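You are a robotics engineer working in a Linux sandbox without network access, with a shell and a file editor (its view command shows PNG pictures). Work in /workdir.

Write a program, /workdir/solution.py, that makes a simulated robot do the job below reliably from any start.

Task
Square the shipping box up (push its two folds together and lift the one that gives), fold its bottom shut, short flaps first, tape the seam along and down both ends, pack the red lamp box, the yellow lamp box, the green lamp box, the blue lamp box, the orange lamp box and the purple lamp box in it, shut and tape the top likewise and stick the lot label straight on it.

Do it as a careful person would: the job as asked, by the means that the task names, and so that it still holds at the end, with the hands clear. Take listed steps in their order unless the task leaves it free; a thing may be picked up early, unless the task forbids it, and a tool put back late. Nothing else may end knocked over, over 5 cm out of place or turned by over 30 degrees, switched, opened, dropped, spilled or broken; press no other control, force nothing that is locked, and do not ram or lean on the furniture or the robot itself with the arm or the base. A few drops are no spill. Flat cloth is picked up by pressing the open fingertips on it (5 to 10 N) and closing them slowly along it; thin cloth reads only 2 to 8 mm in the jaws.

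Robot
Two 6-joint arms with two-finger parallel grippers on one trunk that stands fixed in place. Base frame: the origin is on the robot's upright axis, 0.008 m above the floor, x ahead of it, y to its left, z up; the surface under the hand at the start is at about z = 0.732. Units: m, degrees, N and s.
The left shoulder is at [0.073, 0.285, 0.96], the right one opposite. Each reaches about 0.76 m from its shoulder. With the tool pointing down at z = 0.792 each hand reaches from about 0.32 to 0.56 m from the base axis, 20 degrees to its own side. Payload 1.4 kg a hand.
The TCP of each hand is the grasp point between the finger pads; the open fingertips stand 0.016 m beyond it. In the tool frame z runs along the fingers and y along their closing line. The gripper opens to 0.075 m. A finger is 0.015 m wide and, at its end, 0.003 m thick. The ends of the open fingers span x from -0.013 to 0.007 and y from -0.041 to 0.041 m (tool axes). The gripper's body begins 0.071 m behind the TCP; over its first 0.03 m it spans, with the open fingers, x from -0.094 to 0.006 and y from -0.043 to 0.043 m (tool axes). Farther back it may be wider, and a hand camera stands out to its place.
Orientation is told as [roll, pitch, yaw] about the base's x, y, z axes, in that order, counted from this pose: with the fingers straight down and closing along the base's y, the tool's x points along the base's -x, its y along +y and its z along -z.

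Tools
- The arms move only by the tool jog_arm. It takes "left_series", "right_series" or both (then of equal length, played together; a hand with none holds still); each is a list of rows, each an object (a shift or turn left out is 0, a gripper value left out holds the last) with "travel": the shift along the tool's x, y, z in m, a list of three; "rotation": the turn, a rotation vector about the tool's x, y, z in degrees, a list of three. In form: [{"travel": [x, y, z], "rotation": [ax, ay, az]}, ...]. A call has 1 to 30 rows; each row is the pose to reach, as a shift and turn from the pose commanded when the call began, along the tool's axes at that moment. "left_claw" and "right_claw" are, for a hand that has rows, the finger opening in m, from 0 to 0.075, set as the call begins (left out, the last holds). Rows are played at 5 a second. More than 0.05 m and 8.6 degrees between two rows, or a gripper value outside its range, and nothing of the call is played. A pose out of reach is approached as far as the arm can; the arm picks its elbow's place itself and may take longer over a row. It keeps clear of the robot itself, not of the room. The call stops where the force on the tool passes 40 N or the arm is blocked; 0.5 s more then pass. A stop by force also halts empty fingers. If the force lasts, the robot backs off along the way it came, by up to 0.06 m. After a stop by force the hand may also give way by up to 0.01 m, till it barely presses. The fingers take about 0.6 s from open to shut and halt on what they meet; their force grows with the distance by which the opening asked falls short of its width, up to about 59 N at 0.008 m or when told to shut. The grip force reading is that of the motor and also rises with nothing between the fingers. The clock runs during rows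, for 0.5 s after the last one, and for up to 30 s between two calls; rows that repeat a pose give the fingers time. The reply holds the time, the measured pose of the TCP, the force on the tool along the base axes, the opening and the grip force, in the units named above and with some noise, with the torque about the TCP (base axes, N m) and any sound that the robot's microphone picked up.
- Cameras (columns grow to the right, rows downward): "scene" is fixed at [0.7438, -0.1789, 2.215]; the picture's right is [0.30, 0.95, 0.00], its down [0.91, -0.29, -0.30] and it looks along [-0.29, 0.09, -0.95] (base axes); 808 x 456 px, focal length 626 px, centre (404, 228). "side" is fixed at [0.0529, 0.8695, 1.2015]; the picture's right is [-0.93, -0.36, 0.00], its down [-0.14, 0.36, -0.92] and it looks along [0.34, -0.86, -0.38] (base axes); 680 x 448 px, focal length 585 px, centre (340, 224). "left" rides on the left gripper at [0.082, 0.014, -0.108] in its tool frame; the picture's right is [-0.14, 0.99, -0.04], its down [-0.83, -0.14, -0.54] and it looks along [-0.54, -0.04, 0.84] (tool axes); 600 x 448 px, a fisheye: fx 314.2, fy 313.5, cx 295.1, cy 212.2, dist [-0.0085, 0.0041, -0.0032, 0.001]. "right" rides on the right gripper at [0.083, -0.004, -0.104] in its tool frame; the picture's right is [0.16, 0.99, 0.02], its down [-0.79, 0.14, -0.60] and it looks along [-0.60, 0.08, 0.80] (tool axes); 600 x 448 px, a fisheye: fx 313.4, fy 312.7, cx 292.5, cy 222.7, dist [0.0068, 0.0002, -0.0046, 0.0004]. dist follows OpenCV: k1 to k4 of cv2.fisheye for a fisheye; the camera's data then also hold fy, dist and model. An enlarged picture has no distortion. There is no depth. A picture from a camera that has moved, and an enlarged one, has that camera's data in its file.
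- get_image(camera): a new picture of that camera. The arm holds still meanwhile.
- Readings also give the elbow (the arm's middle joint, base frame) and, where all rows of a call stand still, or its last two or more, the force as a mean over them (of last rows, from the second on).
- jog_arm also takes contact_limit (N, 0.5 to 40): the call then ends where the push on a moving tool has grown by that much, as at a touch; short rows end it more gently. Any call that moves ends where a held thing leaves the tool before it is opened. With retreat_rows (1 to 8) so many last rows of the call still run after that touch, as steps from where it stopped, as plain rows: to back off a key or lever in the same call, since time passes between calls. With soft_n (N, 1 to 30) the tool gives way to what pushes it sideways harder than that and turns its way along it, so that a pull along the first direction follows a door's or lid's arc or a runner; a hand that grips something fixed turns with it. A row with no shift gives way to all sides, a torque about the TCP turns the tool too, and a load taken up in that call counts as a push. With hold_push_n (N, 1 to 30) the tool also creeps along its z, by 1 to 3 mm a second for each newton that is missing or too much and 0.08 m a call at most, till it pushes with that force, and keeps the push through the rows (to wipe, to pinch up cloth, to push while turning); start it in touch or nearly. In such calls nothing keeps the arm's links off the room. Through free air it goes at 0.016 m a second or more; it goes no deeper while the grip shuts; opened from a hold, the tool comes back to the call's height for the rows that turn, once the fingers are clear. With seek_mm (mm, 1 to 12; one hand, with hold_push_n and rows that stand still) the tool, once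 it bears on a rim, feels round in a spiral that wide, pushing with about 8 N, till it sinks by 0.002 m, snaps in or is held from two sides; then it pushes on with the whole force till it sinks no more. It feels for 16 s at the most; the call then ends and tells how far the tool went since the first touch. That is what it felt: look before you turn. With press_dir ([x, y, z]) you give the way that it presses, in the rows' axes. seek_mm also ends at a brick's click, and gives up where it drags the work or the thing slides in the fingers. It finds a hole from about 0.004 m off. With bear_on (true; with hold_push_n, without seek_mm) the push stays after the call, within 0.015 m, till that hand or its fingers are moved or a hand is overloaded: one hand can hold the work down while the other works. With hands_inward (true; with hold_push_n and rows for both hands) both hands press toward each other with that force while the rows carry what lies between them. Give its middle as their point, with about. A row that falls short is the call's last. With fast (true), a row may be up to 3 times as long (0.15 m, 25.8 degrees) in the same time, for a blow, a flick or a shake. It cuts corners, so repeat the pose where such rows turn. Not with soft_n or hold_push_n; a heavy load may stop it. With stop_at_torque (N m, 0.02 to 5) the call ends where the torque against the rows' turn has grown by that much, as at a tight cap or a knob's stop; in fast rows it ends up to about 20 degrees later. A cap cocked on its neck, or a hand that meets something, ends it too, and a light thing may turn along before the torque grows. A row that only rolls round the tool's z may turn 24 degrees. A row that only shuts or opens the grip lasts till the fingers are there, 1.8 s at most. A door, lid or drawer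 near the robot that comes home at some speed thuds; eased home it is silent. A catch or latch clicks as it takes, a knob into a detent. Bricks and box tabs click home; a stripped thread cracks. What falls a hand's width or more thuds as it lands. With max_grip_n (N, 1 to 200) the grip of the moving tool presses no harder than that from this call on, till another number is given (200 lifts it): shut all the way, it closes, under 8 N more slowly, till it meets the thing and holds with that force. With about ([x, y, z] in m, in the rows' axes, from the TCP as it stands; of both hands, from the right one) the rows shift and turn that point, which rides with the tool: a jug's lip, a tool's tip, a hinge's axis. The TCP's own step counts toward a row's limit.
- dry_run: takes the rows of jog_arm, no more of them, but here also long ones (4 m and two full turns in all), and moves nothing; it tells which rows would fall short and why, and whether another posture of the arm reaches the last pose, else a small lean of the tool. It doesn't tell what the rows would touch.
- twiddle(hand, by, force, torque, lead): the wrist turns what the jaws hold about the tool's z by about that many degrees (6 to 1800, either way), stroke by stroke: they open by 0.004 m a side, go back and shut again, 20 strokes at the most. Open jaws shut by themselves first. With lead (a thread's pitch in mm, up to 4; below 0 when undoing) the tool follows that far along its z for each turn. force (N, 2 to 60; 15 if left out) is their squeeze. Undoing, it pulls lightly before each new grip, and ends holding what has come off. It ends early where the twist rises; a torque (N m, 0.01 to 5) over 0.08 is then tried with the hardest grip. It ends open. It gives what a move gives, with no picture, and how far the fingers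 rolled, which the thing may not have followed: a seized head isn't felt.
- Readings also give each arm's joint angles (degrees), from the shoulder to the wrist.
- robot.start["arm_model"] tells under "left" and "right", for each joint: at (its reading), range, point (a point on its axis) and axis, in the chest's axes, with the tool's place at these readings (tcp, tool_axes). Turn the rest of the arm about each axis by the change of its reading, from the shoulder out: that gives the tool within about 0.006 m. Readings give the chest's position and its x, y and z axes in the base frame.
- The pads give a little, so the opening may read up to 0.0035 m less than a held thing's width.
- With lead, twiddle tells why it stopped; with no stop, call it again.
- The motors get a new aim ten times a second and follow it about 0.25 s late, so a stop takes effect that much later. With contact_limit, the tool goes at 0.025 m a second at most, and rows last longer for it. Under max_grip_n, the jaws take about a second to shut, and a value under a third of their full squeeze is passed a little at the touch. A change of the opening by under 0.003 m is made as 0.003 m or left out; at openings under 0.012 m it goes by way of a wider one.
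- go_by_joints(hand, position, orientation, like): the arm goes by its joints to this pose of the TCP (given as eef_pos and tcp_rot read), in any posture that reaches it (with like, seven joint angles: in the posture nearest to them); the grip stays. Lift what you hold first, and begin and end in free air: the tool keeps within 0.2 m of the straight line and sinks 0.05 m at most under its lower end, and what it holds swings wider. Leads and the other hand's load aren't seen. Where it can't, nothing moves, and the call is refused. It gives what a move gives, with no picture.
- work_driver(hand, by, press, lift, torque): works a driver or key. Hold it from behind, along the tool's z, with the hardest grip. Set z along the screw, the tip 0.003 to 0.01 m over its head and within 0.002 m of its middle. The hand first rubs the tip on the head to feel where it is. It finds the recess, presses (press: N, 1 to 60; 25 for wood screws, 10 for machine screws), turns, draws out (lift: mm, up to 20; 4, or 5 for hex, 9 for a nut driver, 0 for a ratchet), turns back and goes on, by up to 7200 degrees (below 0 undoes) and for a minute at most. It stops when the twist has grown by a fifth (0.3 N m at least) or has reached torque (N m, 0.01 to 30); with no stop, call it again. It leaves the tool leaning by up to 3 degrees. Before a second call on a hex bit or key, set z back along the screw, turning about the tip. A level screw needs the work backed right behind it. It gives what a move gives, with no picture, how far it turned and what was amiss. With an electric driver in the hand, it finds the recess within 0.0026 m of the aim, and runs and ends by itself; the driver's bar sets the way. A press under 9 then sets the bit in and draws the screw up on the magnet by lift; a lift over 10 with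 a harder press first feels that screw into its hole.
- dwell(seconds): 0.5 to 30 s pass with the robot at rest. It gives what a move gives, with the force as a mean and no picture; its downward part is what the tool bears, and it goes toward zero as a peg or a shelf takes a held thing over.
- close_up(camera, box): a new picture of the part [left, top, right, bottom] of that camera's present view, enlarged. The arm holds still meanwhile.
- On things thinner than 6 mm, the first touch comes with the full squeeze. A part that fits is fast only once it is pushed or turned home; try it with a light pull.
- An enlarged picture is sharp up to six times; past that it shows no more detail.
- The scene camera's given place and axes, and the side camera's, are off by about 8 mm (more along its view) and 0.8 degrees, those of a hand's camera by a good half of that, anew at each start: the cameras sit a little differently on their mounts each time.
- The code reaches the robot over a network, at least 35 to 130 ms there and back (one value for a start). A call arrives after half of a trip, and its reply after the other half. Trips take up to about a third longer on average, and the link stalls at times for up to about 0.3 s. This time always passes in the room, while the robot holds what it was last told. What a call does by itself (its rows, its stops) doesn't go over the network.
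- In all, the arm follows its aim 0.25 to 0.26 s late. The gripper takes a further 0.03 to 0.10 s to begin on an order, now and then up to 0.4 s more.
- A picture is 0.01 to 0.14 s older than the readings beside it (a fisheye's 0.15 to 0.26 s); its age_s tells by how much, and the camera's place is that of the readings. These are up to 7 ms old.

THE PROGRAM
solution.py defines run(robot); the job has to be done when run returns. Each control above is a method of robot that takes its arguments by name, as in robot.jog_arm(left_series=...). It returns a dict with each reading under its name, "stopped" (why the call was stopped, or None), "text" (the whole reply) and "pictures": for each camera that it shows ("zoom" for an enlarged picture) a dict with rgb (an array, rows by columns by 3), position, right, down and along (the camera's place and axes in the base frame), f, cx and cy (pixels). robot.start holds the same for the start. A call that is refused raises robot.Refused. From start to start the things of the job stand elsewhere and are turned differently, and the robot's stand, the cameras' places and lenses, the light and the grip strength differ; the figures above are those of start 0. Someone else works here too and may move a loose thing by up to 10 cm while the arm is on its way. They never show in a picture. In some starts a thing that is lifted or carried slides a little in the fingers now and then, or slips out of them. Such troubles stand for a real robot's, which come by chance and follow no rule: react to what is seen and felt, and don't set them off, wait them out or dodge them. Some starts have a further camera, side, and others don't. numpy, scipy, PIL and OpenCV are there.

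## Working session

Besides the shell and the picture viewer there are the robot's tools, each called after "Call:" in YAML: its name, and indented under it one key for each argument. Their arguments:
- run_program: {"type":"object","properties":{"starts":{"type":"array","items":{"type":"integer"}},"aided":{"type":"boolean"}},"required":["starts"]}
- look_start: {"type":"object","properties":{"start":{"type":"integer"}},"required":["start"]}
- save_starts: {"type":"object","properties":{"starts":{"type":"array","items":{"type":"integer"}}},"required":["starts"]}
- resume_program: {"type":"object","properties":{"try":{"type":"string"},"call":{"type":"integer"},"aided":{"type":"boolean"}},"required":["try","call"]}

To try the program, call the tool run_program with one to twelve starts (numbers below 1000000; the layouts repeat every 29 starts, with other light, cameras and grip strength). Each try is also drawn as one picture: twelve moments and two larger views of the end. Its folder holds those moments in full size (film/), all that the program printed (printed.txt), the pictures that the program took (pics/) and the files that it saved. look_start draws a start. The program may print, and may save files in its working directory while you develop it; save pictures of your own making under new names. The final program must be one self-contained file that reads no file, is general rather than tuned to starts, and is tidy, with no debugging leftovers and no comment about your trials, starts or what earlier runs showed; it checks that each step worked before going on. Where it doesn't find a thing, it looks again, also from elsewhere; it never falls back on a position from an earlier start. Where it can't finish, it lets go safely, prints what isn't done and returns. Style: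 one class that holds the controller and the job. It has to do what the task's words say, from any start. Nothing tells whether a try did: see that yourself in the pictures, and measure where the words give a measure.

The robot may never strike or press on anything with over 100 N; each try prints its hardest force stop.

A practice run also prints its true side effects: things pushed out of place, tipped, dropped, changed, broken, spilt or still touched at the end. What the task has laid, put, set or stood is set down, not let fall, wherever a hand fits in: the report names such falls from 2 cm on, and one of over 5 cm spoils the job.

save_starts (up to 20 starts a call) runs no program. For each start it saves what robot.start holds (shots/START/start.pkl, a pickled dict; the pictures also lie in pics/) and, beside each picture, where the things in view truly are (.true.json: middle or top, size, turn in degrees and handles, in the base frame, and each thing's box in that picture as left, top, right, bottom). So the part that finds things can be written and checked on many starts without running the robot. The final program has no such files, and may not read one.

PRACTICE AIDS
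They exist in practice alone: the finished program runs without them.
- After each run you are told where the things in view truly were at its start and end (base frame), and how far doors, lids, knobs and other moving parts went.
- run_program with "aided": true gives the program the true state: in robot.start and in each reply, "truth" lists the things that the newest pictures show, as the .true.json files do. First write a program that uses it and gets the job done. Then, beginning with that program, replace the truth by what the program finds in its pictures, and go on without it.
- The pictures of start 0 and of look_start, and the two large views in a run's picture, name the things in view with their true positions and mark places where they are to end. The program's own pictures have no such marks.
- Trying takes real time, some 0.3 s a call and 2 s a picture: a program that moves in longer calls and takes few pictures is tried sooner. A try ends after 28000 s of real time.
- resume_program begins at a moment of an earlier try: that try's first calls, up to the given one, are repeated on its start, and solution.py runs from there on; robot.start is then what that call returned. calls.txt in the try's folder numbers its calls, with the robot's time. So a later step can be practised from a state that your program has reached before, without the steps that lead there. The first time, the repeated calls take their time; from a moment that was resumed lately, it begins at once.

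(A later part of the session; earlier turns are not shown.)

```bash
cd /workdir && cat src/40_survey.py src/50_gun.py
```

```text
    # ------------------------------------------------------------------ finding the things

    def learn_card_colour(self, view):
        pixels = self.project(view, self.patch(vec(0.48, 0, self.table), 0.26, 0.36))
        rgb = self.sample(self.smooth(view), pixels)[self.sample(self.unhidden(view), pixels) > 0.5]
        tint = self.tint(rgb)
        warm = (tint[:, 0] > tint[:, 2] + 0.02) & (tint[:, 1] > tint[:, 2] + 0.015) & (tint[:, 2] > 0.2)
        self.card = dict.fromkeys(self.lenses, np.median(rgb[warm & (rgb[:, 0] > 0.6 * np.percentile(rgb[:, 0], 90))], 0))

    def spot_carton(self, view, guess, reach):
        """The place of the lying carton. A guess with a fourth number is of one that has been opened by that angle."""
        def shape(place):
            return [corners(block) for block in self.lying_carton(*place)]
        flat = len(guess) == 3
        likeness = self.likeness(view, self.card[view.camera], 0.028, 0.4) if flat else self.shaded_card(view)
        place, score = self.search(view, likeness, shape, guess, reach, guess[2] + np.arange(-51, 52, 3))
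        place, met = self.fit([view], [likeness], self.flat_faces if flat else shape, place, (0.02, 0.02, 5, 20)[:len(guess)])
        return place if score > 0.4 and met > 0.5 else None

    def spot_box(self, view, guess, reach):
        def shape(place):
            return [corners(block) for block in self.standing_box(place)]
        likeness = self.shaded_card(view)
        place, met = self.fit([view], [likeness], shape, guess, (0.01, 0.01, 4, 4))
        if met < 0.6 and reach:
            place, _ = self.search(view, likeness, shape, guess, reach, guess[2] + np.arange(-48, 49, 4))
            place, met = self.fit([view], [likeness], shape, place, (0.01, 0.01, 4, 4))
        P("   box", place, round(met, 2))
        return place if met > 0.5 else None

    def spot_gun(self, view, guess, reach):
        def shape(place):
            return self.gun_faces(*self.lying_gun(place))
        likeness = np.where(self.hue_likeness(view, "blue") > 0, np.float32(1), np.float32(-1))
        place, score = self.search(view, likeness, shape, guess, reach, np.arange(-180, 180, 6))
        place, met = self.fit([view], [likeness], shape, place, (0.01, 0.01, 10), (8, 4))
        return place if score > 0.5 and met > 0.5 else None

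    def spot_label(self, view, guess, reach):
        def shape(place):
            return [corners(self.label_block(place))]
        size = np.ptp(self.project(view, shape(guess)[0]), axis=0).mean()
        likeness = self.likeness(view, self.card[view.camera] * PAPER, 0.03, 0.45)
        likeness = cv2.morphologyEx(likeness, cv2.MORPH_CLOSE, np.ones((2 * int(size / 14) + 1,) * 2))
        place, score = self.search(view, likeness, shape, guess, reach, np.arange(-180, 0, 6))
        place, met = self.fit([view], [likeness], shape, place, (0.01, 0.01, 10, 0.001), (8, 4))
        return place if score > 0.5 and met > 0.55 else None

    def spot_lamp(self, name, view, guess, reach):
        """The place of a lamp box by its top, which glare may make pale."""
        def top(place):
            return [corners(self.lamp_block(place))[1::2]]
        size = min(150, np.ptp(self.project(view, top(guess)[0]), axis=0).mean())
        kernel, light = np.ones((2 * int(size / 12) + 1,) * 2), self.smooth(view).max(-1)
        for palest in (0.33, 0.2):
            likeness = self.hue_likeness(view, name, palest)
            place, score = self.search(view, cv2.morphologyEx(likeness, cv2.MORPH_CLOSE, kernel), top, guess, reach,
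                                       np.arange(0, 90, 10), LAMP_HEIGHT)
            middle = self.project(view, self.patch(top(place)[0].mean(0), 0.015, 0.015, 0.002))
            lit = np.clip(20 * (light / (1 + np.percentile(self.sample(light, middle), 35)) - 0.8), -1, likeness)
            place, met = self.fit([view], [cv2.morphologyEx(np.float32(lit), cv2.MORPH_CLOSE, kernel)], top, place,
                                  (0.01, 0.01, 20, 0.001, 0.0003), (int(size / 8) + 3, 4))
            if score > 0.55 and met > 0.55:
                return place
        return None

    def looks(self, hand, area, near):
        """Views of an area: as things stand, with the arm out of the way, and from its hand."""
        if near:
            yield self.look(hand)
        yield self.look("scene", area)
        self.stand_back(hand, area)
        yield self.look("scene", area)
        for middle in area[[12, 6, 8, 18, 16]]:
            for q in self.viewpoints(hand, middle + (area - area.mean(0)) / 4, 2, 0.35):
                self.travel(hand, self.pose_at(hand, q))
                yield self.look(hand)

    def locate(self, name, hand, guess=None, reach=0.13, near=False):
        """Finds a thing that lies within reach of where it was last seen, or of a guess."""
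        spot, size = {"carton": (self.spot_carton, 0.2), "box": (self.spot_box, 0.12), "gun": (self.spot_gun, 0.08),
                      "label": (self.spot_label, 0.04)}.get(name, (partial(self.spot_lamp, name), 0.02))
        guess = self.places[name] if guess is None else guess
        area = self.patch(vec(*guess[:2], self.table + 0.05), reach + size, reach + size, (reach + size) / 2)
        for view in self.looks(hand, area.reshape(-1, 3), near):
            place = spot(view, guess, reach)
            if place is not None:
                return self.note(name, place)
        raise RuntimeError(f"the {title(name)} isn't to be seen")

    def follow_box(self):
        """Keeps track of the box while a hand holds it."""
        place = self.places["box"]
        area = self.patch(vec(*place[:2], self.table + 0.1), 0.2, 0.2, 0.2).reshape(-1, 3)
        seen = self.spot_box(self.look("scene", area), place, 0)
        self.note("box", place if seen is None else seen)

    def approach(self, name, aims_at, claw=0, near=False):
        """Brings hands to the aims for a thing's place, and looks again till the thing is still in that place."""
        for _ in range(5):
            goals = aims_at(self.places[name])
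            for hand, goal in goals.items():
                self.travel(hand, goal, claw)
            new = aims_at(self.locate(name, hand, near=near))
            if all(alike(goals[hand], new[hand]) for hand in goals):
                for hand in goals:
                    if not alike(self.pose(hand), new[hand]):
                        self.travel(hand, new[hand], claw)
                return self.places[name]
        raise RuntimeError(f"the {title(name)} doesn't stay in its place")

    def things_moved(self):
        """Looks over the lamp boxes that stand on the table, and tells whether one has been moved."""
        view, moved = self.look("scene", self.patch(vec(0.48, -0.3, self.table), 0.25, 0.35, 0.05).reshape(-1, 3)), False
        for name in HUES.keys() & self.obstacles.keys():
            place = self.spot_lamp(name, view, self.places[name], 0.12)
            if place is not None and np.linalg.norm((place - self.places[name])[:2]) > 0.012:
                moved = True
                self.note(name, place)
        return moved

    def note(self, name, place):
        """Keeps a thing's place in mind, also as an obstacle."""
        self.places[name] = place
        if name == "carton":
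            self.obstacles[name] = self.lying_carton(*place)
        elif name == "box":
            self.obstacles[name] = self.standing_box(place)
        elif name == "gun":
            self.obstacles[name] = self.gun_blocks(*self.lying_gun(place))
        elif name == "label":
            self.obstacles.update(label=[self.label_block(place)], feeder=[self.feeder_block(place)])
        else:
            self.obstacles[name] = [self.lamp_block(place)]
        return place

    def map_table(self, views):
        """Maps the table's top and what stands on it besides the things of the job."""
        def distances(mask):
            return MAP_CELL * cv2.distanceTransform(np.uint8(~mask), cv2.DIST_L2, 5)

        def wide_parts(mask, *size):
            return cv2.morphologyEx(np.uint8(mask), cv2.MORPH_OPEN, np.ones(size)) > 0

        grid = self.patch(vec(*(MAP_CORNER + (0.6, 1)), self.table), 0.6, 1, MAP_CELL)
        bare, covered = np.zeros((2,) + grid.shape[:2], bool)
        for view in views:
            pixels = self.project(view, grid)
            hue, saturation, value, table = self.hues(view)
            things = self.outline(view, [corners(block._replace(half=block.half + 0.015))
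                                         for name in (*self.places, "feeder") for block in self.obstacles[name]])[0]
            seen = self.unhidden(view)
            bare |= self.sample(seen * (np.abs(hue - table) < 12) * (saturation > 0.35) * (value > 0.06), pixels) > 0.5
            covered |= self.sample(seen * (1 - things), pixels) > 0.5
        rim = cv2.convexHull(np.int32(np.argwhere(wide_parts(bare & (grid[..., 0] > 0.2), 5, 5))[:, ::-1]))
        top = cv2.fillConvexPoly(np.zeros(bare.shape, np.uint8), rim, 1) > 0
        low = wide_parts(top & covered & ~bare, 3, 3)
        tall = wide_parts(low | (~top & (grid[..., 0] > 0.7)), 11, 45)
        self.inland, self.clutter = distances(~top), [(distances(low), FEEDER[2]), (distances(tall), 0.27)]
        R = spin(-wrap(cv2.minAreaRect(rim)[2], 90) * Z)
        wall = (grid[top] @ R[:, 1]).min() - 0.04
        self.obstacles["room"] = [Block((wall - 0.5) * R[:, 1] + Z, R, vec(2, 0.5, 1))]
        self.obstacles["table"] = [Block(vec(0.8, 0, self.table - 0.5), np.eye(3), vec(0.6, 1, 0.5))]

    def survey(self):
        """Finds everything that the job needs."""
        for hand in HANDS:
            self.stand_back(hand)
        self.learn_card_colour(self.look("scene"))
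        self.calibrate()
        self.locate("gun", "left", vec(0.46, 0.33, 0), 0.26)
        self.locate("label", "left", vec(0.46, 0.48, 0, FEEDER[2]), 0.24)
        for name in HUES:
            self.locate(name, "right", vec(0.5, -0.34, 0, LAMP_SIDE, LAMP_HEIGHT), 0.3)
        self.map_table([self.look("scene")])
        for hand in HANDS:
            self.feel_table(hand)

    # ------------------------------------------------------------------ taking things up and setting them down

    def choose(self, score, bounds, rounds=15, crowd=8):
        """The numbers within these bounds that score best."""
        return differential_evolution(lambda numbers: -score(numbers), bounds, strategy="randtobest1bin", maxiter=rounds, tol=1e-3,
                                      popsize=crowd, seed=self.random, polish=False).x

    def take(self, name, hand, grasp_at, claw, force, width):
        """Shuts a hand on a thing, after a last look from close by. grasp_at gives the aim for the thing's place."""
        for _ in range(3):
            grasp = grasp_at(self.approach(name, lambda place: {hand: shifted(grasp_at(place), 0.08 * Z)}, claw, True))
            self.move({hand: [shifted(grasp, 0.05 * Z), grasp]})
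            self.grip(hand, 0, force)
            if abs(self.opening(hand) - width) < 0.007:
                return grasp
            self.grip(hand, claw)
            self.move({hand: [shifted(grasp, 0.08 * Z)]})
        raise RuntimeError(f"the {hand} hand gets no hold of the {title(name)}")

    def bear(self, name, hand, centre, weight):
        """From now on the thing moves with the hand."""
        p, R = self.pose(hand)[:2]
        balls = wire(self.obstacles.pop(name))
        balls[:, :3] = (balls[:, :3] - p) @ R
        self.arms[hand].load = SimpleNamespace(name=name, balls=balls, centre=(centre - p) @ R, weight=weight)

    def set_down(self, hand, goal, place, claw):
        """Lowers what a hand bears till it stands, and lets go."""
        arm = self.arms[hand]
        self.move({hand: [shifted(goal, 0.012 * Z)]})
        self.move({hand: [goal]}, 0.004)
        self.note(arm.load.name, place)
        arm.load = None
        self.move({hand: [shifted(goal, -0.002 * Z)]})
        self.grip(hand, claw)

    def gun_aim(self, p, R, hold=None, force=ZERO):
        """The aim that gives the gun this pose, pressing with its roller."""
        hold = hold or self.gun_hold
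        return aim(p + R @ hold.p, R @ hold.R, force, p + R @ ROLLER)

    @staticmethod
    def gun_holds(for_taping):
        """Poses of the hand on the handle, in the gun's frame. For taping, its camera is on the roller's side."""
        axes = [spin(-lean * Y) @ frame(-Z, -Y if for_taping else Y) for lean in ((32,) if for_taping else (22, 33, 44))]
        return [aim(vec(-0.0265, 0, -0.004) + TIP * R[:, 2], R) for R in axes]

    def gun_ease(self, place, hold):
        grasp = self.gun_aim(*self.lying_gun(place), hold)
        return self.ease("left", [grasp, shifted(grasp, 0.08 * Z)], ("gun", "arm"), 0.05)

    def take_gun(self, hold):
        self.gun_hold = hold
        grasp = self.take("gun", "left", lambda place: self.gun_aim(*self.lying_gun(place)), 0.05, 200, 0.021)
        p, R = self.lying_gun(self.places["gun"])
        self.bear("gun", "left", p + R @ GUN_CENTRE, GUN_WEIGHT)
        self.move({"left": [shifted(grasp, 0.04 * Z)]})

    def lay_gun(self, place):
        goal = self.gun_aim(*self.lying_gun(place))
        self.travel("left", shifted(goal, 0.04 * Z))
        self.set_down("left", goal, place, 0.05)
        self.move({"left": [shifted(goal, 0.08 * Z)]})

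    def shift_gun(self, place):
        self.take_gun(max(self.gun_holds(False),
                          key=lambda hold: min(self.gun_ease(end, hold) for end in (self.places["gun"], place))))
        self.lay_gun(place)

    def parking_place(self, must_suit_taping):
        """A place beside the work, where the gun lies so that it can be taken for taping if that can be had."""
        def place_of(numbers):
            radius, azimuth, turn = numbers
            return vec(*(self.arms["left"].base + radius * mix(azimuth, X, Y))[:2], azimuth + turn)

        def score(numbers):
            place = place_of(numbers)
            p, R = self.lying_gun(place)
            balls = wire(self.gun_blocks(p, R))
            footing = self.on_map(self.inland, p + vec(ZERO, HUB, ROLLER) @ R.T) - (0.01, 0.06, 0.02)
            free = min(1, footing.min() / 0.01, self.gap(balls, ("gun", "table")) / 0.01 - 1)
            aside = 4 * min(0.55, balls[:, 1].min() - lamps) - 0.3 * np.linalg.norm(place[:2] - self.places["gun"][:2])
            if free < 0:
                return free + aside - 9
            plain = max(min(self.gun_ease(place, hold), start) for hold, start in holds)
            taping = self.gun_ease(place, self.gun_holds(True)[0])
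            return free + aside + (min(plain, taping) if must_suit_taping else plain + 0.2 * max(taping, -1))

        lamps = max(self.places[name][1] for name in HUES)
        holds = [(hold, self.gun_ease(self.places["gun"], hold)) for hold in self.gun_holds(False)]
        turns = [(-107, -62), (62, 107)] + [(-40, 40)] * (not must_suit_taping)
        return place_of(max((self.choose(score, [(0.3, 0.6), azimuths, turn], 12, 8)
                             for azimuths in ((-15, 20), (20, 55)) for turn in turns), key=score))
```

```bash
cd /workdir && cat src/55_square.py src/35_shapes.py; cat /tmp/c21.py
```

```text
    # ------------------------------------------------------------------ squaring the carton up

    def fold_aims(self, place, points, tilts=(28, 15), squeeze=0, down=0, across=0):
        """Aims with the shut fingertips on the two folds, which lie at these points (along u, up)."""
        u, a = mix(place[2], X, Y), mix(place[2], Y, -X)
        tips = [vec(*place[:2], self.table) + along * u + across * a + up * Z for along, up in points]
        push = squeeze * unit(tips[1] - tips[0])
        return {hand: self.leaned(hand, aim(tip, spin(-SIDE[hand] * tilt * a) @ frame(-Z, -u), force), u, range(8, 45, 7))
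                for hand, tip, tilt, force in zip(HANDS, tips, tilts, (push - down * Z, -push))}

    def opening_aims(self, place, rise, tip):
        """The right wall has risen off the table by rise degrees, and the front wall by tip."""
        hinge = vec(LENGTH / 2 + 0.002, 0.002)
        points = [hinge + 0.222 * mix(tip, -X, Y)[:2], hinge + 0.15 * mix(rise, X, Y)[:2]]
        tilts = np.interp(tip, (0, 15, 55), (28, 40, 45)), np.interp(rise, (28, 56, 90), (15, 38, 46))
        return self.fold_aims(place, points, tilts, np.interp(rise + tip, (30, 70), (6, 3)))

    def lift_aim(self, crease, yaw, pitch, skew, depth=0.047):
        """A pinch on a long flap that points down toward its crease by pitch degrees."""
        u, inward = mix(yaw, X, Y), mix(pitch, mix(yaw, Y, -X), -Z)
        return aim(crease - (FLAP - depth) * inward, frame(mix(skew, inward, u), np.cross(u, inward)))

    def upper_crease(self, place):
        corner = place[3] if len(place) > 3 else 90
        return (vec(*place[:2], self.table + 1.5 * BOARD) + WIDTH * mix(corner, mix(place[2], X, Y), Z)
                - HEIGHT / 2 * mix(place[2], Y, -X))

    def lift_ease(self, place, pitch, skew):
        aims = [self.lift_aim(self.upper_crease(place), place[2], pitch, skew, depth) for depth in (0.047, -0.02)]
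        return self.ease("left", aims, ("carton", "arm"), 0.05) - (pitch + abs(skew)) / 200

    @staticmethod
    def sliding_way(start, end):
        """Places on the flat carton's way, which first leads off from the things at its right."""
        return [start, *np.linspace(start - 0.015 * mix(start[2], X, Y), end, 4)]

    def squaring_ease(self, place):
        """How well the carton can be brought to a place and opened there."""
        gaps = [self.gap(wire(self.lying_carton(*step)[6:]), ("carton", "table"))
                for step in self.sliding_way(self.places["carton"], place)]
        free = min(1, gaps[-1] / 0.025, self.on_map(self.inland, place) / 0.02 - 3) + 100 * min(0, min(gaps) - min(gaps[0], 0.015))
        if free < 0:
            return free - 9
        steps = [self.fold_aims(place, FOLDS + vec((-0.011, 0), (0.011, 0)), down=5)]
        steps += [self.opening_aims(place, *angles) for angles in ((30, 0), (56, 34), (90, 53), (90, 0))]
        lift = max(self.lift_ease(place, pitch, skew) for pitch, skew in ((8, 14), (20, 20)))
        return free + self.ease_of_both(steps, ["carton"]) + lift - 2 * np.linalg.norm((place - (0.42, 0.07, -88)) * (1, 1, 0.003))

    def reach_folds(self, plan):
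        """Sets the fingertips down beside the flat carton, after a last look. plan gives their tilts and place across."""
        outside = FOLDS + vec((-0.011, 0.003), (0.011, 0.003))
        for _ in range(4):
            before, hold = self.places["carton"], plan()
            for hand, goal in self.fold_aims(before, outside + (0, 0.1), **hold).items():
                self.travel(hand, goal, 0)
            place = self.locate("carton", "left")
            above, beside = (self.fold_aims(place, outside + (0, up), **hold) for up in (0.1, 0))
            if (all(np.linalg.norm(self.pose(hand).p - above[hand].p) < 0.015 for hand in HANDS) and not self.things_moved()
                    and self.ease_of_both([beside], ["carton"]) > 0):
                self.move_both([above, beside], 0.012)
                return hold
        raise RuntimeError("the hands don't get at the carton's folds")

    def slide_carton(self, end):
        """Takes the flat carton between the fingertips and slides it to a place."""
        def hold_of(numbers):
            return {"tilts": numbers[:2], "across": numbers[2]}

        def score(numbers):
            steps = [self.fold_aims(place, FOLDS + vec((-0.011, 0), (0.011, 0)), **hold_of(numbers))
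                     for place in self.sliding_way(self.places["carton"], end)]
            footing = min(self.on_map(self.inland, aims["left"].p) for aims in steps)
            return (self.ease_of_both(steps, ["carton"]) + min(1, footing / 0.02)
                    - np.abs(numbers - (15, 3, -0.02)) @ (0.005, 0.005, 1))

        hold = self.reach_folds(lambda: hold_of(self.choose(score, [(-10, 22), (-25, 10), (-0.115, 0.04)], 8, 6)))
        way = self.sliding_way(self.places["carton"], end)
        beside = [self.fold_aims(way[0], FOLDS + vec((-out, 0), (out, 0.003)), down=2, **hold) for out in (0.011, -0.001)]
        self.move_both(beside, 0.005)
        self.move_both([self.fold_aims(place, FOLDS + vec((0, 0), (0, 0.003)), squeeze=4, down=1.5, **hold) for place in way])
        self.move_both([self.fold_aims(end, FOLDS + vec((-0.011, up), (0.011, up)), **hold) for up in (0.004, 0.1)])
        self.note("carton", end)

    def touch_right_fold(self, place, height):
        """Sets the right fingertips against the fold's edge at a height that is measured up from the table."""
        def aims(out, up, squeeze=0):
            return self.fold_aims(place, FOLDS + vec((0, 0), (out, up)), squeeze=squeeze, down=3)

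        self.move_both([aims(0.008, 0.003), aims(0.008, -0.005)], 0.005)
        tip = self.pose("right")
        wanted = tip.p[2] + height - np.abs(tip.R[2]) @ (0.0065, 0.006, 0)
        up = wanted - self.table + 0.001
        for _ in range(4):
            self.move_both([aims(0.008, up), aims(-0.001, up), aims(0, up, 5)], 0.004)
            miss = wanted - self.pose("right").p[2]
            P("fold", round(miss, 4))
            if abs(miss) < 0.0013:
                break
            up += 0.8 * miss

    def crack_open(self, place):
        """Lifts the right fold a little and pushes the folds together till the carton gives."""
        def apart():
            return np.linalg.norm(self.pose("left").p - self.pose("right").p)

        self.move_both([self.fold_aims(place, FOLDS + vec((-0.011, 0), (0.011, 0.003)), down=3)], 0.005)
        for height in (0.01, 0.0115, 0.0085):
            self.touch_right_fold(place, height)
            lying, flat = {hand: arm.goal for hand, arm in self.arms.items()}, apart()
            raised = [FOLDS[0], FOLDS[0] + flat * mix(12, X, Y)[:2]]
            for squeeze in range(5, 27, 3):
                self.move_both([self.fold_aims(place, raised, squeeze=squeeze, down=3 + squeeze / 8)] * 2, 0.008, 3)
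                if apart() < flat - 0.002 - 0.0007 * squeeze:
                    P(squeeze, round(flat - apart(), 4))
                    return
            self.move_both([self.fold_aims(place, raised, squeeze=5, down=3), lying], 0.008, 3)
        raise RuntimeError("the carton doesn't give")

    def square_up(self):
        best = self.choose(self.squaring_ease, [(0.39, 0.53), (-0.08, 0.28), (-115, -60)], 12)
        if self.squaring_ease(best) > self.squaring_ease(self.places["carton"]) + 0.06:
            self.slide_carton(best)
        self.reach_folds(dict)
        place = self.places["carton"]
        self.crack_open(place)
        self.move_both([self.opening_aims(place, *angles)
                        for angles in ((30, 0), (32, 15), (42, 27), (56, 34), (75, 40), (90, 45), (90, 53))])
        self.call("dwell", seconds=8)
        self.peek("over")
        back = [self.opening_aims(place, 90, tip) for tip in (45, 30, 20, 10, 0)]
        u = mix(place[2], X, Y)
        self.move_both(back + [{"left": shifted(back[-1]["left"], 0.03 * Z - 0.025 * u),
                                "right": shifted(back[-1]["right"], 0.02 * Z + 0.04 * u)}])
        self.note("carton", vec(*place, 90))
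        for hand in HANDS:
            self.stand_back(hand)
        self.peek("squared")
        P(place, self.locate("carton", "left"))

    def work_place(self):
        xs = np.arange(0.42, 0.5, 0.005)
        y = min(0.06, wire(self.obstacles["gun"])[:, 1].min() - 0.16)
        inland = self.on_map(self.inland, np.c_[xs, np.full(len(xs), y)])
        return vec(xs[np.argmax(np.minimum(inland, 0.1))], y, -72, 90)

    def stand_up(self):
        """Takes the lying carton by a bottom flap and stands it on its top flaps."""
        place, target = self.places["carton"], self.work_place()
        pitch, skew = self.choose(lambda angles: self.lift_ease(place, *angles), [(5, 25), (12, 22)])
        crease, yaw = self.upper_crease(place), place[2]
        pinch = self.lift_aim(crease, yaw, pitch, skew)
        self.travel("left", shifted(pinch, -0.075 * mix(yaw, Y, -X)), 0.05)
        self.move({"left": [pinch]})
        self.grip("left", 0)
        a = mix(target[2], Y, -X)
        edge = vec(*target[:2], self.table + 0.002) - 0.06 * a
        arc = [self.lift_aim(edge + 0.241 * mix(angle + 39.5, -a, Z), target[2], 66, skew) for angle in (63, 72, 82, 92)]
        self.move({"left": [self.lift_aim(crease + 0.085 * Z, yaw, 50, skew), shifted(arc[0], 0.02 * Z)]}, 0.012)
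        self.peek("carried")
        self.move({"left": arc[:1]}, 0.004)
        self.peek("set")
        self.grip("left", 0.035)
        self.move({"left": arc[1:]}, 0.008)
        self.move({"left": [shifted(arc[-1], 0.07 * Z - 0.01 * a)]})
        del self.obstacles["carton"]
        self.note("box", target)
        self.stand_back("left")
        P(target)
        self.locate("box", "left")

    # ------------------------------------------------------------------ the things' shapes

    @staticmethod
    def carton(centre, R, corner=90, upper=(0, 0, 0, 0), lower=(0, 0, 0, 0)):
        """The carton's panels. R holds u, a and the tube's axis; flaps count front, right, back, left."""
        u, a, axis = R.T
        slant = mix(corner, u, a)
        blocks = []
        for side, along, over in zip(range(4), (u, slant, -u, -slant), (-slant, u, slant, -u)):
            length, apart = (WIDTH, LENGTH) if side % 2 else (LENGTH, WIDTH)
            height = HEIGHT - 2 * BOARD * (side % 2)
            outward = np.cross(along, axis)
            middle = centre + apart / 2 * over + BOARD / 2 * outward
            blocks.append(Block(middle, frame(axis, outward), vec(length, BOARD, height) / 2))
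            for end, angle in ((axis, upper[side]), (-axis, lower[side])):
                flap = mix(angle, end, -outward)
                blocks.append(Block(middle + height / 2 * end + FLAP / 2 * flap, frame(flap, np.cross(flap, along)),
                                    vec(length - 0.006, BOARD, FLAP) / 2))
        return blocks

    def lying_carton(self, x, y, yaw, corner=2):
        """The carton on its front wall, whose middle is at x, y."""
        u = mix(yaw, X, Y)
        centre = vec(x, y, self.table + BOARD) + WIDTH / 2 * mix(corner, u, Z)
        return self.carton(centre, np.stack([u, Z, np.cross(u, Z)], 1), corner)

    def flat_faces(self, place):
        """The faces of the flat carton that the light falls on, with their rounded edges."""
        blocks = [block._replace(half=block.half + (0.0012, 0, 0.0017)) for block in self.lying_carton(*place)]
        return ([corners(block._replace(half=block.half - 0.012 * X)) for block in blocks[:6]]
                + [corners(block)[[2, 3, 6, 7]] for block in blocks[6:]])

    def lying_gun(self, place):
        """The front end of the handle and the gun's axes: x along the handle, z along the roll's axle."""
        return vec(*place[:2], self.table + GUN_HALF), spin(place[2] * Z)

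    @staticmethod
    def gun_faces(p, R):
        """The gun's blue parts: the handle and the face of the hub."""
        hub = HUB + 0.025 * Z + 0.0365 * mix(np.arange(0, 360, 15)[:, None], X, Y)
        handle = [corners(HANDLE._replace(half=HANDLE.half - 0.004 * (1 - axis))) for axis in (X, Y, Z)]
        return [p + np.vstack(handle) @ R.T, p + hub @ R.T]

    @staticmethod
    def gun_blocks(p, R):
        parts = [HANDLE, Block(vec(0.138, -0.008, 0), spin(-35 * Z), vec(0.055, 0.022, GUN_HALF)),
                 Block(HUB, np.eye(3), vec(0.055, 0.04, GUN_HALF)), Block(HUB, np.eye(3), vec(0.04, 0.055, GUN_HALF))]
        return [Block(p + R @ part.centre, R @ part.R, part.half) for part in parts]

    def lamp_block(self, place):
        x, y, yaw, side, height = place
        return Block(vec(x, y, self.table + height / 2), spin(yaw * Z), vec(side, side, height) / 2)

    def label_block(self, place):
        return Block(vec(*place[:2], self.table + place[3]), spin(place[2] * Z), LABEL / 2)

    def feeder_block(self, place):
        R = spin(place[2] * Z)
        return Block(vec(*place[:2], self.table) + R @ (0, 0.039, FEEDER[2] / 2), R, FEEDER / 2)

    def standing_box(self, place):
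        """The squared carton, which stands on its open flaps or on its shut bottom."""
        centre = vec(*place[:2], self.table + self.rim - HEIGHT / 2)
        return self.carton(centre, spin(place[2] * Z), place[3], self.flaps, [90 * (self.rim == ON_BOTTOM)] * 4)

from off import *
b=pretend(scene(3)); S=vars(b.flap_strokes()); b.gun_hold=b.gun_holds(True)[0]
hand=lambda k:'left' if 'back' in k or 'front' in k or 'tape' in k else 'right'
def roller(u,z,lean,F=ZERO):
    R=frame(-Y,mix(lean,X,Z)); return b.gun_aim(vec(u,0,z)-R@ROLLER,R,force=F)
S['tape0']=[roller(.15,-.05,14),roller(.126,-.05,14,-8*X),roller(.126,0,14,-8*X),roller(.11,.022,12),roller(.083,.015,10,-11*Z)]
S['tape1']=[roller(.02,.015,28,-8*Z),roller(-.09,.015,28,-8*Z),roller(-.1,.015,45,-8*Z)]
S['tape2']=[roller(-.126,-.01,52,8*X),roller(-.126,-.055,52,8*X),roller(-.21,-.07,40)]
S['hold2']=[b.bar(60,17,.01)]
K=['right','left','back','back_down','hold','front','bar','tape0','tape1','tape2','hold2']
print(' '*22,*[k[:5].rjust(5) for k in K])
for b.rim in (ON_FLAPS,ON_BOTTOM):
  for x in (.42,.47):
    for y in (-.02,.04,.1):
      for yaw in (-60,-75,-90): print(b.rim,x,'%5.2f'%y,yaw,'  ',*['%5d'%min(b.room(hand(k),b.on_box(g,vec(x,y,yaw))) for g in S[k][k in('right','left','back','front','hold'):]) for k in K])
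```

```bash
cd /workdir; cat tools/off.py tools/go.py tools/dev.py tools/out.sh
```

```text
"""offline access: from off import *; b,views=replay(run[,key])"""
import sys,os,glob,types; sys.path[:0]=['/workdir/tools']; import build,dev
os.makedirs('/tmp/dry',exist_ok=True); os.chdir('/tmp/dry')
_src=build.source()+open('/workdir/tools/harness.py').read(); open('/tmp/sol.py','w').write(_src); exec(compile(_src,'/tmp/sol.py','exec'))
def replay(run,key='end'):
    d,n,st=dev.getstate(run,key); b=Dev(SimpleNamespace(start={}),pickle.loads(zlib.decompress(st)))
    if not hasattr(b,"card"): b.card=dict.fromkeys(b.lenses,b.colours["card"])
    V=_unpack(pickle.load(open(d+'/log.pkl','rb'))['views'])
    F=sorted([f for f in glob.glob(d+'/pics/*.png') if '/000_' not in f],key=lambda f:int(f.split('/')[-1].split('_')[0]))[-len(V):]
    for v,f in zip(V,F):
        v.rgb=cv2.imread(f)[...,::-1].copy()
        if not hasattr(v,'postures'): c=Dev(SimpleNamespace(start={}),pickle.loads(zlib.decompress(dev.getstate(run,v.n)[2]))); v.postures=[(h,c.joints(h),.075) for h in HANDS]
    return b,V
def draw(b,v,solids,im=None,col=(0,0,255)):
    im=v.rgb[...,::-1].copy() if im is None else im; _,w,n=b.outline(v,solids,3)
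    for p in b.project(v,w@np.vstack(solids)): cv2.circle(im,tuple(np.round(p).astype(int).tolist()),1,col,-1)
    return im
def mont(ims,cols,size=None):
    size=size or ims[0].shape[1::-1]; ims=[cv2.resize(i if i.ndim==3 else cv2.cvtColor(np.uint8(127+127*i),cv2.COLOR_GRAY2BGR),size,interpolation=cv2.INTER_AREA) for i in ims]; ims+=[ims[0]*0]*(-len(ims)%cols)
    cv2.imwrite('/workdir/view/a.png',np.vstack([np.hstack(ims[i:i+cols]) for i in range(0,len(ims),cols)]))
import truth as T
def shot(n):
    """a packer on a saved start whose looks give the start pictures"""
    import dry2
    b=Dev(dry2.Fake(T.start(n))); b.truth=T.truth(n); b.table=min(t['foot_top_z'][0] for t in b.truth.values() if 'foot_top_z' in t)
    return b
def calibrated(run):
    b,V=replay(run); f=f'/tmp/cal_{run}.pkl'
    if not os.path.exists(f): b.flat,m=b.adjust(V[3:],b.flat); pickle.dump(b.state(),open(f,'wb'))
    b=Dev(SimpleNamespace(start={}),pickle.loads(zlib.decompress(pickle.load(open(f,'rb'))))); return b,V
def scene(n):
    """a surveyed packer for a saved start, on the kinematic stand-in"""
    b=shot(n); v=b.look('scene'); b.learn_card_colour(v); f=f'/workdir/shots/{n}/scene.pkl'; t=b.truth
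    if not os.path.exists(f):
        i=t['shipping box inside']; pl={'carton':vec(*(vec(*i['top'])+.049*mix(i['yaw']+90,X,Y))[:2],i['yaw'])}; A=[];B=[]
        def pair(p,q,z): 
            if p is not None and np.linalg.norm(p[:2]-q[:2])<.045: A.append(b.project(v,vec(*p[:2],z))); B.append(vec(*q[:2],z))
        pair(b.spot_carton(v,pl['carton'],.06),pl['carton'],b.table+.01)
        l=t['lot label']; pl['label']=vec(*l['centre'][:2],l['yaw'],.075); pair(b.spot_label(v,pl['label'],.06),pl['label'],b.table+.075)
        for k in HUES:
            l=t.get(k+' lamp box') or T.truth((n+29)%58).get(k+' lamp box') if n<11 or n>28 else t.get(k+' lamp box')
            if l: pl[k]=vec(*l['centre'][:2],l['yaw'],*l['size'][1:]); pair(b.spot_lamp(k,v,pl[k],.05),pl[k],b.table+pl[k][4])
        def r(x): b.camera_errors['scene']=x*(.008,.008,.015,.6,.6,.6); return np.r_[(b.project(v,np.array(B))-A).ravel(),x]
        r(least_squares(r,np.zeros(6),loss='soft_l1').x)
        g=b.spot_gun(v,vec(.46,.33,0),.28)
        if n==12: g=replay('076_start12')[0].places['gun']
        if n==23: c,V=calibrated('075_start23'); g=c.spot_gun(V[1],vec(.46,.33,0),.28)
        if g is None: sh=lambda p:b.gun_faces(*b.lying_gun(p)); g=b.search(v,b.hue_likeness(v,'blue'),sh,vec(.46,.33,0),.28,np.arange(-90,90,3))[0]
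        pl['gun']=g; pickle.dump((b.camera_errors['scene'],pl),open(f,'wb'))
    b.camera_errors['scene'],pl=pickle.load(open(f,'rb'))
    for k,p in pl.items(): b.note(k,p)
    b.map_table([v]); b.top_view=b.sample(v.rgb,b.project(v,b.patch(vec(.5,0,b.table),.4,.75,.0038)))[::-1,::-1,::-1].copy()
    for h in HANDS: b.stand_back(h)
    return b
def plot(b,blocks,col=(0,0,255),im=None):
    im=b.top_view if im is None else im
    for k in blocks: c=corners(k); cv2.polylines(im,[cv2.convexHull(np.int32(np.c_[.75-c[:,1],.9-c[:,0]]/.0038))],True,col)
    return im
def label(im,t): cv2.putText(im,str(t),(3,im.shape[0]-5),0,.42,(255,255,255)); return im
def pretend(b):
    """stand-in that finds things where it believes them to be, and logs the worst room and gap of all moves"""
    b.locate=lambda name,hand,*a,**k:b.places[name]; b.things_moved=lambda:False; b.log=[]; mv=b.move
    def move(ways,*a,**k):
        rows=b.between(ways,.02,8); mv(ways,*a,**k); who=[f.name for f in traceback.extract_stack() if f.filename=='/tmp/sol.py' and f.name!='move_both'][-1]
        Q={h:np.array([b.posture(h,g)[0] for g in rows[h]]) for h in ways}
        for h in ways:
            room=min(b.room(h,g) for g in rows[h]); B=b.balls(h,Q[h])[:,2:]
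            gaps={n:min(block_gap(B,x).min() for x in bl) for n,bl in b.obstacles.items() if n not in('carton','box','table')}
            gaps['clutter']=b.gap(B,list(b.obstacles)).min(); o=OTHER[h]; C=[b.command(h,g) for g in rows[h]]
            gaps['arm']=min(ball_gap(b.balls(h,q),b.balls(o,b.command(o,rows[o][i]) if o in ways else b.arms[o].commanded)) for i,q in enumerate(C))-.02
            gaps['table']=block_gap(B,b.obstacles['table'][0]).min()+.012
            n=min(gaps,key=gaps.get); b.log.append((who,h,room,n,gaps[n]))
    b.move=move; b.opening=lambda h:getattr(b,'W',0.021); return b
def issues(b,skip=()):
    o={}
    for who,h,room,n,g in b.log:
        if room<0: k=f'{who}/{h[0]}/room'; o[k]=min(o.get(k,0),round(room))
        if g<.004 and (who,n) not in skip: k=f'{who}/{h[0]}/{n}'; o[k]=min(o.get(k,9),round(g*1000))
    return ' '.join(f'{k}:{v}' for k,v in o.items())
"""go.py UNTIL [run key]: dev build that does the job's steps up to UNTIL"""
import sys; import dev
st=None
if len(sys.argv)>2: d,n,st=dev.getstate(*sys.argv[2:4]); print(d,n)
open('/workdir/solution.py','w').write(dev.text('d4',st)+f'\nUNTIL={sys.argv[1]}\n')
"""dev.py script [runprefix call|tag]: builds solution.py = src + harness + dev/script.py"""
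import sys,glob,pickle,base64,os; sys.path[:0]=['/workdir/tools']; import build
def text(script,state=None):
    return build.source()+open('/workdir/tools/harness.py').read()+f'STATE={state and base64.b64encode(state)!r}\n'+(open('/workdir/tools/logs.py').read() if os.path.exists('/workdir/tools/logs.py') else '')+open(f'/workdir/dev/{script}.py').read()
def getstate(run,key):
    d=glob.glob(f'/workdir/runs/{run}')+glob.glob(f'/workdir/runs/{run}*'); S=pickle.load(open(d[0]+'/log.pkl','rb'))['states']; n=int(key) if str(key).isdigit() else S[key]
    return d[0],n,S[n]
if __name__=='__main__':
    st=None
    if len(sys.argv)>2: d,n,st=getstate(*sys.argv[2:4]); print(d,n)
    open('/workdir/solution.py','w').write(text(sys.argv[1],st))
#!/bin/bash
# out.sh [run prefix] : compact log of the last run(s)
cd /workdir; p=${1:-$(ls runs | tail -1 | cut -c1-3)}
for r in runs/$p*; do echo "## $r"; grep -v '^  File\|^    [ ~^a-z]\|done:\|reach (travel)' $r/out.txt | sed 's/ T: [^)]*\] -\?[0-9.]* / /; s/  */ /g' | cut -c1-${2:-150}; done
```

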